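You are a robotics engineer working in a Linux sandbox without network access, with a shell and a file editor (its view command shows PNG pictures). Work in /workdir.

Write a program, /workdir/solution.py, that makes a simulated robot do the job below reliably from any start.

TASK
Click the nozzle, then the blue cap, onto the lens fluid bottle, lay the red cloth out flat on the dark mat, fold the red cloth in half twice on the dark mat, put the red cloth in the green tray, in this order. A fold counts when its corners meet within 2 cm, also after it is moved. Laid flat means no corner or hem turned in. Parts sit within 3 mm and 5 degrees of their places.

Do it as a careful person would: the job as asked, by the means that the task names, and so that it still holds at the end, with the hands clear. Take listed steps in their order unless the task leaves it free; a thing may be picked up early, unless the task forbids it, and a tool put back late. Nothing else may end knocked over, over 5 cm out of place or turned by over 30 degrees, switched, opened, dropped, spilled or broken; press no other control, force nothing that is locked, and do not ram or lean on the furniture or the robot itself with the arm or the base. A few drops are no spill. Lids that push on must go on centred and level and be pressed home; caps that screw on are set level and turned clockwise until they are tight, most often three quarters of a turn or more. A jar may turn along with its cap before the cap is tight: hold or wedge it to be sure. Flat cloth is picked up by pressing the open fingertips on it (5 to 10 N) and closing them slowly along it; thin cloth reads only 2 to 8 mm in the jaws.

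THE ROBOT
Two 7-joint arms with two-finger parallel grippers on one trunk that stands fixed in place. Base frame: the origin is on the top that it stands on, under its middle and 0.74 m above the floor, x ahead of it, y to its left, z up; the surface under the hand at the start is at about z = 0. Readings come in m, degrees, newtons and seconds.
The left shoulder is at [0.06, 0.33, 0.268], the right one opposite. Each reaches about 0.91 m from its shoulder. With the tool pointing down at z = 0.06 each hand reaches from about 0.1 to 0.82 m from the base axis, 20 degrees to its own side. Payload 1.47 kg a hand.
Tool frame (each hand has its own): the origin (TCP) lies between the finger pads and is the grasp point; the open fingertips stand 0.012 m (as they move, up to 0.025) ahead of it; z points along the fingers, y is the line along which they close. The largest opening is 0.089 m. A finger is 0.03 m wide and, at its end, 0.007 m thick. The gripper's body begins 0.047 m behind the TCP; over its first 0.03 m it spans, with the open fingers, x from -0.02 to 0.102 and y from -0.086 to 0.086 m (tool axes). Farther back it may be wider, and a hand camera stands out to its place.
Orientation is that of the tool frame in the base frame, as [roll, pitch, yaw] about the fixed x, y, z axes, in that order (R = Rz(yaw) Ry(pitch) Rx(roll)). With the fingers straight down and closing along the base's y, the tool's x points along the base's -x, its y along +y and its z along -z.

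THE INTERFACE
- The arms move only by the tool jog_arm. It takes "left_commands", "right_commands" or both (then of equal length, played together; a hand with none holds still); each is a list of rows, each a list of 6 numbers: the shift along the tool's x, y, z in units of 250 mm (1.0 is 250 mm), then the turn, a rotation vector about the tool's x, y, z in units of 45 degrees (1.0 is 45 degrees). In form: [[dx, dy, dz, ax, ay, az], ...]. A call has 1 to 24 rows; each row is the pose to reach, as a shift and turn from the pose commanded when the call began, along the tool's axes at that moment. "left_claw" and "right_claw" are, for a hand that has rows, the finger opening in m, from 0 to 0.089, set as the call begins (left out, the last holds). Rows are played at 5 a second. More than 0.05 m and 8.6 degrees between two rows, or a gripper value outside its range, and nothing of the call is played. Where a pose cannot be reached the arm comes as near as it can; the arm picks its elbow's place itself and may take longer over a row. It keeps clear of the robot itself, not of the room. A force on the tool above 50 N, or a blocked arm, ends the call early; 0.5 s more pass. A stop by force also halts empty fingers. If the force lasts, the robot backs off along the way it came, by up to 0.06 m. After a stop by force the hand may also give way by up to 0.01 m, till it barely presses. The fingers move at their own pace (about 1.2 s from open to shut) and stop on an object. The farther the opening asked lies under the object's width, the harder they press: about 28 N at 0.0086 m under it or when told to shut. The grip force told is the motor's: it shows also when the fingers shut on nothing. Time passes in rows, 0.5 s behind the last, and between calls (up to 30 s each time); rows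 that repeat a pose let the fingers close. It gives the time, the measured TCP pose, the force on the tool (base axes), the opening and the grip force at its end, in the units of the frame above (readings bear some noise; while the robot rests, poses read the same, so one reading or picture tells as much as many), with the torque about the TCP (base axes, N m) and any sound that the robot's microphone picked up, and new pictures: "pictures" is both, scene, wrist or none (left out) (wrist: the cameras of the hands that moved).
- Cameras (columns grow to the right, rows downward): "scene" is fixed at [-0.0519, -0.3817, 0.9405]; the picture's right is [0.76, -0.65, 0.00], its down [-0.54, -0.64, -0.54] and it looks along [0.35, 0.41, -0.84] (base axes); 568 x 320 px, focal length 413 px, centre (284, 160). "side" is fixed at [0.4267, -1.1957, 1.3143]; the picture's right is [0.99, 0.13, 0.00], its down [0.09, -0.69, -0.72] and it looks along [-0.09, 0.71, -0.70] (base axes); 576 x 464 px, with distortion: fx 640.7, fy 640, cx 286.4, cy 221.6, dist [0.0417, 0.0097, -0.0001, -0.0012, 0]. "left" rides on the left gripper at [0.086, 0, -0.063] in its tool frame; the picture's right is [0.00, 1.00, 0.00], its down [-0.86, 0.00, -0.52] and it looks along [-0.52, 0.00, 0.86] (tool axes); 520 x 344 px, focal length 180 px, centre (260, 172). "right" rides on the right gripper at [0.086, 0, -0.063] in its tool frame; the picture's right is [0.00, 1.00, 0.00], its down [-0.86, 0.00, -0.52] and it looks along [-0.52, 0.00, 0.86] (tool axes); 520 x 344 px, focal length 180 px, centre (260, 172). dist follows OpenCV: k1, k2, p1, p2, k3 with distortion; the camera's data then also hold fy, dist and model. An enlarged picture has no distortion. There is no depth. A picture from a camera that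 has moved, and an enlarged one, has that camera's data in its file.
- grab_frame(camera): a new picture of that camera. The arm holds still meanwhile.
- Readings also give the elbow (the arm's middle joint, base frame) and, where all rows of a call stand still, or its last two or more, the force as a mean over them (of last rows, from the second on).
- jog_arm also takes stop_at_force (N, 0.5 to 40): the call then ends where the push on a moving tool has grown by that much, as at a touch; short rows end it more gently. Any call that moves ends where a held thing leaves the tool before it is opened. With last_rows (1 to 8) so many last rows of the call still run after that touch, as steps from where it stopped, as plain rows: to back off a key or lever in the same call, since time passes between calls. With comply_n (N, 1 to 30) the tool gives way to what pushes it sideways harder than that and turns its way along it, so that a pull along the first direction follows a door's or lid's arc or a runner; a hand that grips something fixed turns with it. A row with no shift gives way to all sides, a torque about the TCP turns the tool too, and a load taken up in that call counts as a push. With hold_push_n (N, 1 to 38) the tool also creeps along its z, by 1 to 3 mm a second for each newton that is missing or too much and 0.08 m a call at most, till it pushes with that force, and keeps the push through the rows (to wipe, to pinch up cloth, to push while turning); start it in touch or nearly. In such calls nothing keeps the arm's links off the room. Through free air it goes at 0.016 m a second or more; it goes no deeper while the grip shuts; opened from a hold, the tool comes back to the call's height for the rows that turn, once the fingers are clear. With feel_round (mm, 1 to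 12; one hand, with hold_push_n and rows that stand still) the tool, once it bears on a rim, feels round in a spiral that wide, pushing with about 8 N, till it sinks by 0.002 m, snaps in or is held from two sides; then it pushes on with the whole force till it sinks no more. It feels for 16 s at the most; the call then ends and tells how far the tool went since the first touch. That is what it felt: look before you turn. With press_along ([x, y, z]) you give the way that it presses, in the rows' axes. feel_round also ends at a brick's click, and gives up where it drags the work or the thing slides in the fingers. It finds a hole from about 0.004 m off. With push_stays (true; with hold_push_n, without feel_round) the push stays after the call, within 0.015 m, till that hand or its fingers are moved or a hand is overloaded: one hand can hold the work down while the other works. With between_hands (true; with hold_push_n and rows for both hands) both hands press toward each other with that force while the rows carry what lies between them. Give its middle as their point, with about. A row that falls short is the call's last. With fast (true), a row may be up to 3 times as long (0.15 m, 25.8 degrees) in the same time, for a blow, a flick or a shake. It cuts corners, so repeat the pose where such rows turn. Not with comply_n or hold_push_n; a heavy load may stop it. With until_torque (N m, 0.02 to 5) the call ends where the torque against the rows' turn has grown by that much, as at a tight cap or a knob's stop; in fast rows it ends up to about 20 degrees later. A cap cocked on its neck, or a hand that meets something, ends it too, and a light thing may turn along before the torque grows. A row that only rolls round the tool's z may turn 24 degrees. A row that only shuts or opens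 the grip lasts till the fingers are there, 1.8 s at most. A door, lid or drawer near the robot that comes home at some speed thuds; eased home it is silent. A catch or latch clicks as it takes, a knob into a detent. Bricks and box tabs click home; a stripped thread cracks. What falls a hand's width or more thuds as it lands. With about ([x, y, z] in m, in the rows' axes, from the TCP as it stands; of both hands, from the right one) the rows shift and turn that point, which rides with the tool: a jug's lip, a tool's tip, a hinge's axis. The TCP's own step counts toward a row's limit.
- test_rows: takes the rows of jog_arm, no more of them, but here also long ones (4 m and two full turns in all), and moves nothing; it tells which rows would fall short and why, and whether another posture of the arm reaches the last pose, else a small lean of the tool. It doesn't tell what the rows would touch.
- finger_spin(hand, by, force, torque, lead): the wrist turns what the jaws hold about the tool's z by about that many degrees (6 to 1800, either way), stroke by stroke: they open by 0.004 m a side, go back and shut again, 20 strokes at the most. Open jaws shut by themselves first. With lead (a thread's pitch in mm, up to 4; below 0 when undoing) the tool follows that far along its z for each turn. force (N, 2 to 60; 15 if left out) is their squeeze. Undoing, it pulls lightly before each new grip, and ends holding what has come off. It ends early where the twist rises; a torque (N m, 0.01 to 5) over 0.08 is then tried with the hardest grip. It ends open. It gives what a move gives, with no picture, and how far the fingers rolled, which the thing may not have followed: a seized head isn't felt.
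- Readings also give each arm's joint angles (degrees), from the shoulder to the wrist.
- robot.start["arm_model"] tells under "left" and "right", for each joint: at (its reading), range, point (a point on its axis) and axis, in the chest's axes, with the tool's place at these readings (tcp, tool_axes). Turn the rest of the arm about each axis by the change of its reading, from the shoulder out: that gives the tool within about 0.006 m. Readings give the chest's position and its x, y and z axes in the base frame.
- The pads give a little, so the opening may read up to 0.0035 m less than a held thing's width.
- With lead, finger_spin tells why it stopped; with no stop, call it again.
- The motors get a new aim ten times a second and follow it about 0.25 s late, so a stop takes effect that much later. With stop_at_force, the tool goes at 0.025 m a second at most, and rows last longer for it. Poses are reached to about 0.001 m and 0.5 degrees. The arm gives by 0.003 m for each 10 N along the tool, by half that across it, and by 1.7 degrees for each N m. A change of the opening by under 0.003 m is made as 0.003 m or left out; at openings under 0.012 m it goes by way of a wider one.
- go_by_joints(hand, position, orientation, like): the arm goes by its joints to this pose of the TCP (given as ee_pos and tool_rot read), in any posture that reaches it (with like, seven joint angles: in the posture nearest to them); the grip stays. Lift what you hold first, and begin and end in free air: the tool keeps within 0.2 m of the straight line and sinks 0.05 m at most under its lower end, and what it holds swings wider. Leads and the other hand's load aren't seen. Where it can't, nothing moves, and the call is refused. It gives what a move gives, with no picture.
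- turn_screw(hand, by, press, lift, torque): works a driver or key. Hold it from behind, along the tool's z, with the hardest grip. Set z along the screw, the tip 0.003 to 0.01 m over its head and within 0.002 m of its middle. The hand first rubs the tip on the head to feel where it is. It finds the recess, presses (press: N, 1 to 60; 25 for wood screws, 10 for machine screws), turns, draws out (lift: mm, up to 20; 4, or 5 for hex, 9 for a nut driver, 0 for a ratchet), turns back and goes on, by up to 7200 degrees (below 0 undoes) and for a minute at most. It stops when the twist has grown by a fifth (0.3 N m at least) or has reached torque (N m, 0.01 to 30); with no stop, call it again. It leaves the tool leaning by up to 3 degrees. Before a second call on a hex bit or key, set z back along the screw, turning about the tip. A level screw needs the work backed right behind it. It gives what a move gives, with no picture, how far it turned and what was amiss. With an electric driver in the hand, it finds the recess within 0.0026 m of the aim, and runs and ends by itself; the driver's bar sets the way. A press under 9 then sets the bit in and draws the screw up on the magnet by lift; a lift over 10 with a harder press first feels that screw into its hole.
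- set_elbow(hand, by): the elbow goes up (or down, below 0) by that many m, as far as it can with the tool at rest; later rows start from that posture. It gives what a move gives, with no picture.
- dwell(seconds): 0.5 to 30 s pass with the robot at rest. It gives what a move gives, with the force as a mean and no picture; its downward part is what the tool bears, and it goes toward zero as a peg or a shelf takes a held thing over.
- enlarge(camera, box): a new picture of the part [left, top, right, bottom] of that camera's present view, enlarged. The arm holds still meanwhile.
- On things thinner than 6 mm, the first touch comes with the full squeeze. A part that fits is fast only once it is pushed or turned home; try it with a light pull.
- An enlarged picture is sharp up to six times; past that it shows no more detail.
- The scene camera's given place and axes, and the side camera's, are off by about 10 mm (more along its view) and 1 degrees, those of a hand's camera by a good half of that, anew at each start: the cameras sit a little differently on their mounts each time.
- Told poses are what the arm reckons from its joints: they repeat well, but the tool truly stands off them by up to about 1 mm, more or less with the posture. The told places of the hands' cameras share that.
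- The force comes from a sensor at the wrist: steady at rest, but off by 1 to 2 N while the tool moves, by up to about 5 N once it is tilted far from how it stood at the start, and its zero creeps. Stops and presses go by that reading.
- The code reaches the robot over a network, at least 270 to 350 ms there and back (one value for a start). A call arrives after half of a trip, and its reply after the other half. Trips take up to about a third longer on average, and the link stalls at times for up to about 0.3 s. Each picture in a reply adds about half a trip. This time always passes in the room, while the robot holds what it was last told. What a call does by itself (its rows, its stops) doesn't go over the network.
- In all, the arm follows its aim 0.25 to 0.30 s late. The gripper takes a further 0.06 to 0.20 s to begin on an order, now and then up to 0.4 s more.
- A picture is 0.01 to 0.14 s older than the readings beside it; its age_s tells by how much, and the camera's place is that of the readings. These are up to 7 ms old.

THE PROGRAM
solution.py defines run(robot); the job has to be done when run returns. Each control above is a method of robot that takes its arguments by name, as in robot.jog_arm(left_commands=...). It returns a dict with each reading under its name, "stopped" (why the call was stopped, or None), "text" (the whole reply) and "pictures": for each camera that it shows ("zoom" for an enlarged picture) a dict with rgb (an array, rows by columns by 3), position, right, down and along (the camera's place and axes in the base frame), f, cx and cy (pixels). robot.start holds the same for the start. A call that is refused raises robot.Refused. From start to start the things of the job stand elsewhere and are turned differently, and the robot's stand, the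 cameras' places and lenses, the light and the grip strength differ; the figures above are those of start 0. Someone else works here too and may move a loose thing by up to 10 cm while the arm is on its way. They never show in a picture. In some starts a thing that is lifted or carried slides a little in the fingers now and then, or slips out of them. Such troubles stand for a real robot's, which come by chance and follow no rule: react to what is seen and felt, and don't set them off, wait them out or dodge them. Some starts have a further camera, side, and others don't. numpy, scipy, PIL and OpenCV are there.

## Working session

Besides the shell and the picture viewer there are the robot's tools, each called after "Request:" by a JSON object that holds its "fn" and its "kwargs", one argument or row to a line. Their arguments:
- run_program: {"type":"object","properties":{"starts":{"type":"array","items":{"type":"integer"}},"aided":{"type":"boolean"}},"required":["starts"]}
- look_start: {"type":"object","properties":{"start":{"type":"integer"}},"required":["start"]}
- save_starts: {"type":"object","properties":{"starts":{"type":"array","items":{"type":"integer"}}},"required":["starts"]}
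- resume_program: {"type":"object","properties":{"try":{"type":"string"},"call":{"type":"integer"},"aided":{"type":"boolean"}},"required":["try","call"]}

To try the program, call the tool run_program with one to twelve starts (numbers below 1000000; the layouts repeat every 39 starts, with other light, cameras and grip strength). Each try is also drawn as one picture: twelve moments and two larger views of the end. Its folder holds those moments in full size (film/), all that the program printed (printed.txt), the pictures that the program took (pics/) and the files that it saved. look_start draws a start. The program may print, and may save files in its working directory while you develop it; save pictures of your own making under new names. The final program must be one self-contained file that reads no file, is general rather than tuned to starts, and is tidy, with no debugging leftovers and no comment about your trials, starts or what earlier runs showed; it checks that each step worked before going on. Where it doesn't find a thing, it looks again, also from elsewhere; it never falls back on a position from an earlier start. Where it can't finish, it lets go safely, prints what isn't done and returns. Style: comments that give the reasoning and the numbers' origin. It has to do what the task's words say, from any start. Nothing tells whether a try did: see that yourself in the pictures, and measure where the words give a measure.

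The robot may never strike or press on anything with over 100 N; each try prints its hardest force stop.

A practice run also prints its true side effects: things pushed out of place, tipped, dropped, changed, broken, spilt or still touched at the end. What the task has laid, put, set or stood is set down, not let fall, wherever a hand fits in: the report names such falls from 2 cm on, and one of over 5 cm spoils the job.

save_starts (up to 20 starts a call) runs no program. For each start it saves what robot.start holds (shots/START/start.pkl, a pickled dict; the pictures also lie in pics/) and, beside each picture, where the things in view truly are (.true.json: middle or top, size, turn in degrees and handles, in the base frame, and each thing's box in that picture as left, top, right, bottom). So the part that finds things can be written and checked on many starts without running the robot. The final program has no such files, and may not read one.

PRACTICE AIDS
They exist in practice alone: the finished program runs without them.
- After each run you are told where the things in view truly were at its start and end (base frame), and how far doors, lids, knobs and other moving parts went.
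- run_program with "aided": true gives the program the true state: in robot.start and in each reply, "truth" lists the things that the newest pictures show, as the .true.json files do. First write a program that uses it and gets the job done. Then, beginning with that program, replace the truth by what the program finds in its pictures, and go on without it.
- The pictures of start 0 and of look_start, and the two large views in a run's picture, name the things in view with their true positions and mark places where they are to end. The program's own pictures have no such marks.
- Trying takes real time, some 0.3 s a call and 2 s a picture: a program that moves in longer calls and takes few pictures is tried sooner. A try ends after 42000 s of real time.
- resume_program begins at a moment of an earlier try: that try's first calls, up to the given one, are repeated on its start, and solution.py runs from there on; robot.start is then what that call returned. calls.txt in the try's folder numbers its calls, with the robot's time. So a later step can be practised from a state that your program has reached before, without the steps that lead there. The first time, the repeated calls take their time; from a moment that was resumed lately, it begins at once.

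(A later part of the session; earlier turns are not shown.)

```bash
cd /workdir && ls && cat build.sh && wc -l dev/*.py
```

```text
__pycache__
build.sh
dev
pics
runs
shots
solution.py
start0
tools
views
#!/bin/sh
cd /workdir; f=""; for p in "$@"; do f="$f dev/$p.py"; done; cat $f > solution.py; python3 -m py_compile solution.py
    37 dev/aid.py
    27 dev/aid2.py
    80 dev/bench.py
   176 dev/cloth.py
   123 dev/clothsee.py
    40 dev/devtools.py
    23 dev/e1.py
    24 dev/e2.py
    24 dev/e3.py
    18 dev/e4.py
   284 dev/flatten.py
   173 dev/fold.py
    86 dev/fold2x.py
    92 dev/lib0.py
   208 dev/motion.py
   410 dev/old_cloth.py
    34 dev/r10.py
    17 dev/r11.py
    46 dev/r12.py
     3 dev/r6.py
     9 dev/r7.py
    22 dev/r8.py
    43 dev/r9.py
    21 dev/res.py
    67 dev/space.py
   211 dev/vision.py
    37 dev/x1.py
    18 dev/x2.py
    34 dev/x3.py
    56 dev/x4.py
   133 dev/x5.py
   110 dev/x6.py
    69 dev/x7.py
    34 dev/xbase.py
  2789 total
```

```bash
cd /workdir && cat dev/motion.py dev/vision.py
```

```text
import itertools

import cv2
import numpy as np
from scipy import ndimage, optimize
from scipy.spatial.transform import Rotation

HANDS = ("left", "right")
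OTHER = {"left": "right", "right": "left"}
SHOULDER = {"left": np.array([0.06, 0.33, 0.268]), "right": np.array([0.06, -0.33, 0.268])}
ROW_TIME = 0.2      # rows are played at 5 a second
MAX_ROWS = 24       # rows in one call
OPEN = 0.089        # largest opening of the jaws


class Failed(Exception):
    """A step did not work; the message says which."""


def unit(v):
    v = np.asarray(v, float)
    return v / max(np.linalg.norm(v), 1e-12)


def dist(a, b):
    return float(np.linalg.norm(np.subtract(a, b)))


def azimuth(v):
    return float(np.degrees(np.arctan2(v[1], v[0])))


def heading(degrees):
    return np.array([np.cos(np.radians(degrees)), np.sin(np.radians(degrees))])


def left_of(v):
    return np.array([-v[1], v[0]])


def wrap(degrees, period=360.0):
    return (degrees + period / 2) % period - period / 2


class Pose:
    """A pose of the tool: the TCP, the azimuth of the camera's side (yaw), and a lean.

    The yaw is not wrapped, so it also says which way round the wrist has to turn. The lean is a
    level vector, in degrees, toward which the fingers point away from straight down.
    """

    def __init__(self, xy, z, yaw, lean=(0.0, 0.0)):
        self.p = np.array([xy[0], xy[1], z], float)
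        self.yaw = float(yaw)
        self.lean = np.array(lean, float)

    @property
    def xy(self):
        return self.p[:2]

    @property
    def z(self):
        return self.p[2]

    @property
    def R(self):
        tip = Rotation.from_rotvec([self.lean[1], -self.lean[0], 0.0], degrees=True)
        return (tip * Rotation.from_euler("xyz", [180, 0, self.yaw], degrees=True)).as_matrix()

    @staticmethod
    def from_matrix(p, R, yaw_near):
        lean = unit(R[:2, 2]) * np.degrees(np.arccos(np.clip(-R[2, 2], -1, 1)))
        upright = Rotation.from_rotvec([-lean[1], lean[0], 0.0], degrees=True).as_matrix() @ R
        return Pose(p, p[2], yaw_near + wrap(azimuth(upright[:, 0]) - yaw_near), lean)

    def but(self, xy=None, z=None, yaw=None, lean=None):
        return Pose(self.xy if xy is None else xy, self.z if z is None else z,
                    self.yaw if yaw is None else yaw, self.lean if lean is None else lean)

    def toward(self, other, t):
        p = self.p + (other.p - self.p) * t
        return Pose(p, p[2], self.yaw + (other.yaw - self.yaw) * t,
                    self.lean + (other.lean - self.lean) * t)


def arm_azimuth(hand, xy):
    return azimuth(np.asarray(xy)[:2] - SHOULDER[hand][:2])


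def arm_radius(hand, xy):
    return dist(np.asarray(xy)[:2], SHOULDER[hand][:2])


def wrist_yaw(hand, xy, yaw, period=360.0):
    """The equal of this yaw that leaves the last joint nearest the middle of its range."""
    middle = arm_azimuth(hand, xy)
    return middle + wrap(yaw - middle, period)


def stretch(hand, pose):
    """Distance from shoulder to wrist centre (arm model: 0.247 m up the tool, 0.076 m inward)."""
    along = pose.R[:, 2]
    flange = pose.p - 0.247 * along - SHOULDER[hand]
    return float(np.linalg.norm(flange - 0.076 * unit(flange - along * (flange @ along))))


def within_reach(hand, pose):
    """The pose, leant outward or inward as far as the arm needs.

    By the arm model the wrist can be 0.135 to 0.649 m from the shoulder; these limits leave some bend.
    """
    outward = heading(arm_azimuth(hand, pose.xy)) * (1 if stretch(hand, pose) > 0.4 else -1)
    for lean in range(0, 70, 2):
        leant = pose.but(lean=pose.lean + outward * lean)
        if 0.155 < stretch(hand, leant) < 0.62:
            break
    return leant


class Arms:
    """The robot's two arms, moved in base coordinates."""

    def __init__(self, robot):
        self.robot = robot
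        self.reading = robot.start
        self.aim = {hand: self.measured(hand) for hand in HANDS}
        self.pushed = set()

    def note(self, reply):
        if "left_ee_pos" in reply:
            self.reading = reply
        return reply

    def measured(self, hand):
        p = np.array(self.reading[hand + "_ee_pos"], float)
        R = Rotation.from_euler("xyz", self.reading[hand + "_tool_rot"], degrees=True).as_matrix()
        # The last joint tells which turn the wrist is on; the two arms are mirror images.
        joint = self.reading[hand + "_joint angles"][6]
        return Pose.from_matrix(p, R, arm_azimuth(hand, p) + (joint if hand == "left" else -joint))

    def opening(self, hand):
        return self.reading[hand + "_grip_width"]

    def force(self, hand):
        return np.array(self.reading[hand + "_contact_force"], float)

    def rows(self, hand, poses):
        p, R = self.aim[hand].p, self.aim[hand].R
        return [[*map(float, R.T @ (pose.p - p) / 0.25),
                 *map(float, Rotation.from_matrix(R.T @ pose.R).as_rotvec(degrees=True) / 45)]
                for pose in poses]

    def play(self, paths, claw=None, **options):
        """Play equally long lists of poses, one a row. True if they were all reached."""
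        for first in range(0, len(next(iter(paths.values()))), MAX_ROWS):
            call = dict(options)
            for hand, path in paths.items():
                call[hand + "_commands"] = self.rows(hand, path[first:first + MAX_ROWS])
                if claw is not None and first == 0:
                    call[hand + "_claw"] = float(claw[hand] if isinstance(claw, dict) else claw)
            reply = self.note(self.robot.jog_arm(**call))
            cut = bool(reply["stopped"]) or "out of reach" in reply["text"]
            for hand, path in paths.items():
                # A held push leaves the commanded pose deeper than the tool, by an untold amount;
                # the two agree again once the tool has been moved into free air.
                last = path[first:first + MAX_ROWS][-1]
                if "hold_push_n" in options:
                    self.pushed.add(hand)
                    last = self.measured(hand)
                elif hand in self.pushed and last.z > self.aim[hand].z + 0.01:
                    self.pushed.remove(hand)
                    last = self.measured(hand)
                self.aim[hand] = self.measured(hand) if cut else last
            if cut:
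                return False
        return True

    def move(self, goals, speed=0.22, turn=40.0, rest=0, **options):
        """Go through poses (a pose or a list for each hand) in straight lines, the hands in step."""
        goals = {hand: goal if isinstance(goal, list) else [goal] for hand, goal in goals.items()}
        paths = {hand: [self.aim[hand]] for hand in goals}
        for leg in zip(*goals.values()):
            starts = [path[-1] for path in paths.values()]
            seconds = max(max(dist(a.p, b.p) / speed, (abs(a.yaw - b.yaw) + dist(a.lean, b.lean)) / turn)
                          for a, b in zip(starts, leg))
            count = max(1, int(np.ceil(seconds / ROW_TIME)))
            for path, a, b in zip(paths.values(), starts, leg):
                path += [a.toward(b, step / count) for step in range(1, count + 1)]
        return self.play({hand: path[1:] + path[-1:] * rest for hand, path in paths.items()}, **options)

    def swing(self, hand, pose):
        """Go through free air by the joints, to the posture with the elbow straight up.

        Left to themselves over many moves, the elbows wander outward until they meet a wall.
        """
        side = 1 if hand == "right" else -1
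        bearing, radius = arm_azimuth(hand, pose.xy), arm_radius(hand, pose.xy)
        # Shoulder, elbow and wrist pitch need only be rough; these hold for a hand held high.
        like = [side * bearing, 170 * (radius - 0.47), 0, 195 - 190 * radius, 0, 75, side * (bearing - pose.yaw)]
        turn = Rotation.from_matrix(pose.R).as_euler("xyz", degrees=True)
        reply = self.note(self.robot.go_by_joints(hand=hand, position=pose.p.tolist(), orientation=turn.tolist(),
                                                  like=[float(angle) for angle in like]))
        self.aim[hand] = self.measured(hand)
        self.pushed.discard(hand)
        return not reply["stopped"]

    def stay(self, hands, rows=1, **options):
        return self.play({hand: [self.aim[hand]] * rows for hand in hands}, **options)

CAMERA_IN_TOOL = np.array([0.086, 0.0, -0.063])


class Picture:
    """A picture and its camera; the mount's error (turn, then shift, in camera axes) is taken out."""

    def __init__(self, data, mount=np.zeros(6)):
        self.data = data
        self.rgb = data["rgb"]
        told = np.stack([data["right"], data["down"], data["along"]], axis=1).astype(float)
        told = Rotation.from_matrix(told).as_matrix()
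        self.axes = told @ Rotation.from_rotvec(mount[:3]).as_matrix()
        self.position = np.asarray(data["position"], float) + told @ mount[3:]
        self.f = float(data["f"])
        # The told centre counts from the picture's edge, array indices from the first pixel's middle.
        self.centre = np.array([data["cx"], data["cy"]], float) - 0.5

    def project(self, points):
        local = (np.asarray(points, float) - self.position) @ self.axes
        return self.centre + self.f * local[..., :2] / np.maximum(local[..., 2:], 1e-4)

    def ray(self, pixels):
        flat = (np.asarray(pixels, float) - self.centre) / self.f
        return np.concatenate([flat, np.ones_like(flat[..., :1])], axis=-1) @ self.axes.T

    def on_plane(self, pixels, z):
        """Where the rays of these pixels meet the level plane at height z (x and y)."""
        ray = self.ray(pixels)
        return self.position[:2] + ray[..., :2] * (z - self.position[2]) / ray[..., 2:]

    def shows(self, pixels, margin=1):
        height, width = self.rgb.shape[:2]
        return ((pixels[..., 0] >= margin) & (pixels[..., 0] <= width - 1 - margin)
                & (pixels[..., 1] >= margin) & (pixels[..., 1] <= height - 1 - margin))

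    def clear_of_fingers(self, pixels):
        """False for the wedge low in a hand camera's view that the open fingers can cover."""
        flat = (pixels - self.centre) / self.f
        u, v = np.abs(flat[..., 0]), flat[..., 1]
        return (v < 0.19) | ((u < 0.33) & (v < 0.6))

    def sample(self, pixels):
        """Colours (floats) at these pixels; black outside the picture."""
        shape = pixels.shape[:-1]
        flat = pixels.reshape(-1, 2)
        planes = [ndimage.map_coordinates(self.rgb[..., k], [flat[:, 1], flat[:, 0]], order=1, output=float)
                  for k in range(3)]
        return np.stack(planes, axis=-1).reshape(*shape, 3)


def at_height(xy, z):
    xy = np.asarray(xy, float)
    return np.concatenate([xy, np.full_like(xy[..., :1], z)], axis=-1)


class Plan:
    """A picture redrawn as seen from straight above, for things at height z; columns run along x."""

    def __init__(self, picture, low, high, step, z=0.0):
        self.low, self.step = np.asarray(low, float), step
        x, y = np.meshgrid(np.arange(low[0], high[0], step), np.arange(low[1], high[1], step))
        pixels = picture.project(at_height(np.stack([x, y], axis=-1), z))
        self.seen = picture.shows(pixels) & picture.clear_of_fingers(pixels)
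        self.rgb = cv2.remap(picture.rgb.astype(np.float32), pixels.astype(np.float32), None, cv2.INTER_LINEAR)

    def place(self, cells):
        return self.low + np.asarray(cells, float) * self.step

    def cell(self, xy):
        return (np.asarray(xy, float) - self.low) / self.step

    def sample(self, grid):
        """Colours at a two-dimensional grid of places."""
        return cv2.remap(self.rgb, self.cell(grid).astype(np.float32), None, cv2.INTER_LINEAR)


def camera_over(hand, xy, height, yaw, lean=15.0):
    """The pose that puts the hand's camera over xy.

    The camera looks 31 degrees toward the fingers; with a lean of 15 degrees it sees about 29
    degrees to either side of straight down before the picture ends or the fingers begin.
    """
    pose = Pose(xy, height, wrist_yaw(hand, xy, yaw), heading(yaw) * lean)
    p = pose.p - pose.R @ CAMERA_IN_TOOL
    return pose.but(xy=p, z=p[2])


class Rectangle:
    """A rectangle on the table: its middle, the azimuth of its first axis and its two sizes."""

    def __init__(self, middle, yaw, size):
        self.middle, self.yaw, self.size = np.array(middle, float), float(yaw), np.array(size, float)
        self.axes = np.array([heading(yaw), heading(yaw + 90)])

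    @staticmethod
    def around(points):
        middle, size, yaw = cv2.minAreaRect((np.asarray(points) * 1000).astype(np.float32))
        quarter_turns = round(yaw / 90)
        return Rectangle(np.array(middle) / 1000, yaw - 90 * quarter_turns,
                         np.roll(size, quarter_turns) / 1000)

    def corners(self):
        """Counterclockwise."""
        return self.middle + np.array([[1, 1], [-1, 1], [-1, -1], [1, -1]]) * self.size / 2 @ self.axes

    def outside(self, xy):
        """How far a point lies outside (below 0: inside)."""
        over = np.abs((np.asarray(xy) - self.middle) @ self.axes.T) - self.size / 2
        return np.linalg.norm(np.maximum(over, 0), axis=-1) + np.minimum(over.max(axis=-1), 0)


def warmth(rgb):
    """Red against blue, free of brightness: about 0.1 on the wooden table, below 0 on the mat."""
    return (rgb[..., 0] - rgb[..., 2]) / (rgb.sum(axis=-1) + 10)


def greenness(rgb):
    return (rgb[..., 1] - np.maximum(rgb[..., 0], rgb[..., 2])) / (rgb.sum(axis=-1) + 10)


def redness(rgb):
    return (rgb[..., 0] - np.maximum(rgb[..., 1], rgb[..., 2])) / (rgb.sum(axis=-1) + 10)


def disc(radius):
    return cv2.getStructuringElement(cv2.MORPH_ELLIPSE, (2 * radius + 1, 2 * radius + 1))


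def blobs(mask):
    """The connected parts of a mask, the largest first."""
    count, labels, stats, _ = cv2.connectedComponentsWithStats(mask.astype(np.uint8), connectivity=4)
    for label in 1 + np.argsort(-stats[1:, cv2.CC_STAT_AREA]):
        yield labels == label


def outline(mask):
    contours, _ = cv2.findContours(mask.astype(np.uint8), cv2.RETR_EXTERNAL, cv2.CHAIN_APPROX_NONE)
    return max(contours, key=len)[:, 0].astype(float)


def find_mat(pictures):
    """The mat, roughly: the largest patch in front of the robot that is both dark and cool."""
    plans = [Plan(picture, (0.05, -0.35), (0.75, 0.65), 0.004) for picture in pictures]
    votes = np.zeros(plans[0].seen.shape)
    for plan in plans:
        rgb = cv2.GaussianBlur(plan.rgb, (0, 0), 1)
        plain = plan.seen & (greenness(rgb) < 0.05) & (redness(rgb) < 0.15)
        level = np.clip(128 + 500 * warmth(rgb), 0, 255).astype(np.uint8)
        cool = level <= cv2.threshold(level[plain], 0, 255, cv2.THRESH_OTSU)[0]
        dark = rgb.mean(axis=-1) < 1.8 * np.median(rgb.mean(axis=-1)[plain & cool])
        votes += np.where(plain & cool & dark, 1, -1) * plan.seen
    patch = next(blobs(cv2.morphologyEx((votes > 0).astype(np.uint8), cv2.MORPH_OPEN, disc(5))), None)
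    if patch is None or patch.sum() * 0.004 ** 2 < 0.08:
        return None
    return Rectangle.around(plans[0].place(outline(patch)))


def mat_edge_pixels(picture, mat, reach):
    """Pixels on the mat's four edges, searched up to `reach` to either side of where they should be."""
    corners, pixels, sides = mat.corners(), [], []
    offsets = np.arange(-reach - 0.008, reach + 0.008, 0.0005)
    for side in range(4):
        a, b = corners[side], corners[(side + 1) % 4]
        outward = -left_of(unit(b - a))
        for share in np.linspace(0.04, 0.96, 36):
            line = picture.project(at_height(a + (b - a) * share + offsets[:, None] * outward, 0.0))
            if not np.all(picture.shows(line, 3) & picture.clear_of_fingers(line)):
                continue
            rgb = picture.sample(line)
            inner, outer = rgb[:8].mean(axis=0), rgb[-8:].mean(axis=0)
            if not 0.08 < warmth(outer) - warmth(inner) < 0.3 or outer.sum() < 1.15 * inner.sum():
                continue
            # The edge is where the colour has gone half the way from the mat's to the table's.
            part = (rgb - inner) @ (outer - inner) / np.sum((outer - inner) ** 2)
            k = int(np.argmax(part > 0.5))
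            if np.abs(rgb - inner - part[:, None] * (outer - inner)).max() > 0.2 * np.linalg.norm(outer - inner) \
                    or part[k:].min() < 0.45 or k == 0:
                continue
            pixels.append(line[k - 1] + (line[k] - line[k - 1]) * (0.5 - part[k - 1]) / (part[k] - part[k - 1]))
            sides.append(side)
    return np.reshape(pixels, (-1, 2)), np.array(sides, int)


def calibrate(views, mat):
    """Fit both hand cameras' mount errors, and the mat, to the mat's edges in (hand, picture) views.

    Seen with the wrist turned different ways, the edges only agree when the mounts are right.
    """
    def unpack(x):
        return {"left": x[:6], "right": x[6:12]}, Rectangle(x[12:14], np.degrees(x[14]), x[15:17])

    def residuals(x, edges):
        mounts, rectangle = unpack(x)
        # The mounts are told to be good to some 0.6 degrees and 6 mm.
        parts = [x[:12] / np.tile([0.01, 0.01, 0.01, 0.006, 0.006, 0.006], 2)]
        for (hand, data), (pixels, sides) in zip(views, edges):
            ends = Picture(data, mounts[hand]).project(at_height(rectangle.corners(), 0.0))
            along = np.roll(ends, -1, axis=0) - ends
            across = along[:, ::-1] * [1, -1] / np.linalg.norm(along, axis=1, keepdims=True)
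            parts.append(np.sum((pixels - ends[sides]) * across[sides], axis=1) / 0.4)
        return np.concatenate(parts)

    x = np.concatenate([np.zeros(12), mat.middle, [np.radians(mat.yaw)], mat.size])
    for reach in (0.025, 0.008, 0.003):
        mounts, mat = unpack(x)
        edges = [mat_edge_pixels(Picture(data, mounts[hand]), mat, reach) for hand, data in views]
        fit = optimize.least_squares(residuals, x, args=(edges,), loss="soft_l1", x_scale=0.01)
        x = fit.x
    mounts, mat = unpack(x)
    return mounts, mat, float(np.median(np.abs(fit.fun[12:])) * 0.4), [len(sides) for _, sides in edges]
```

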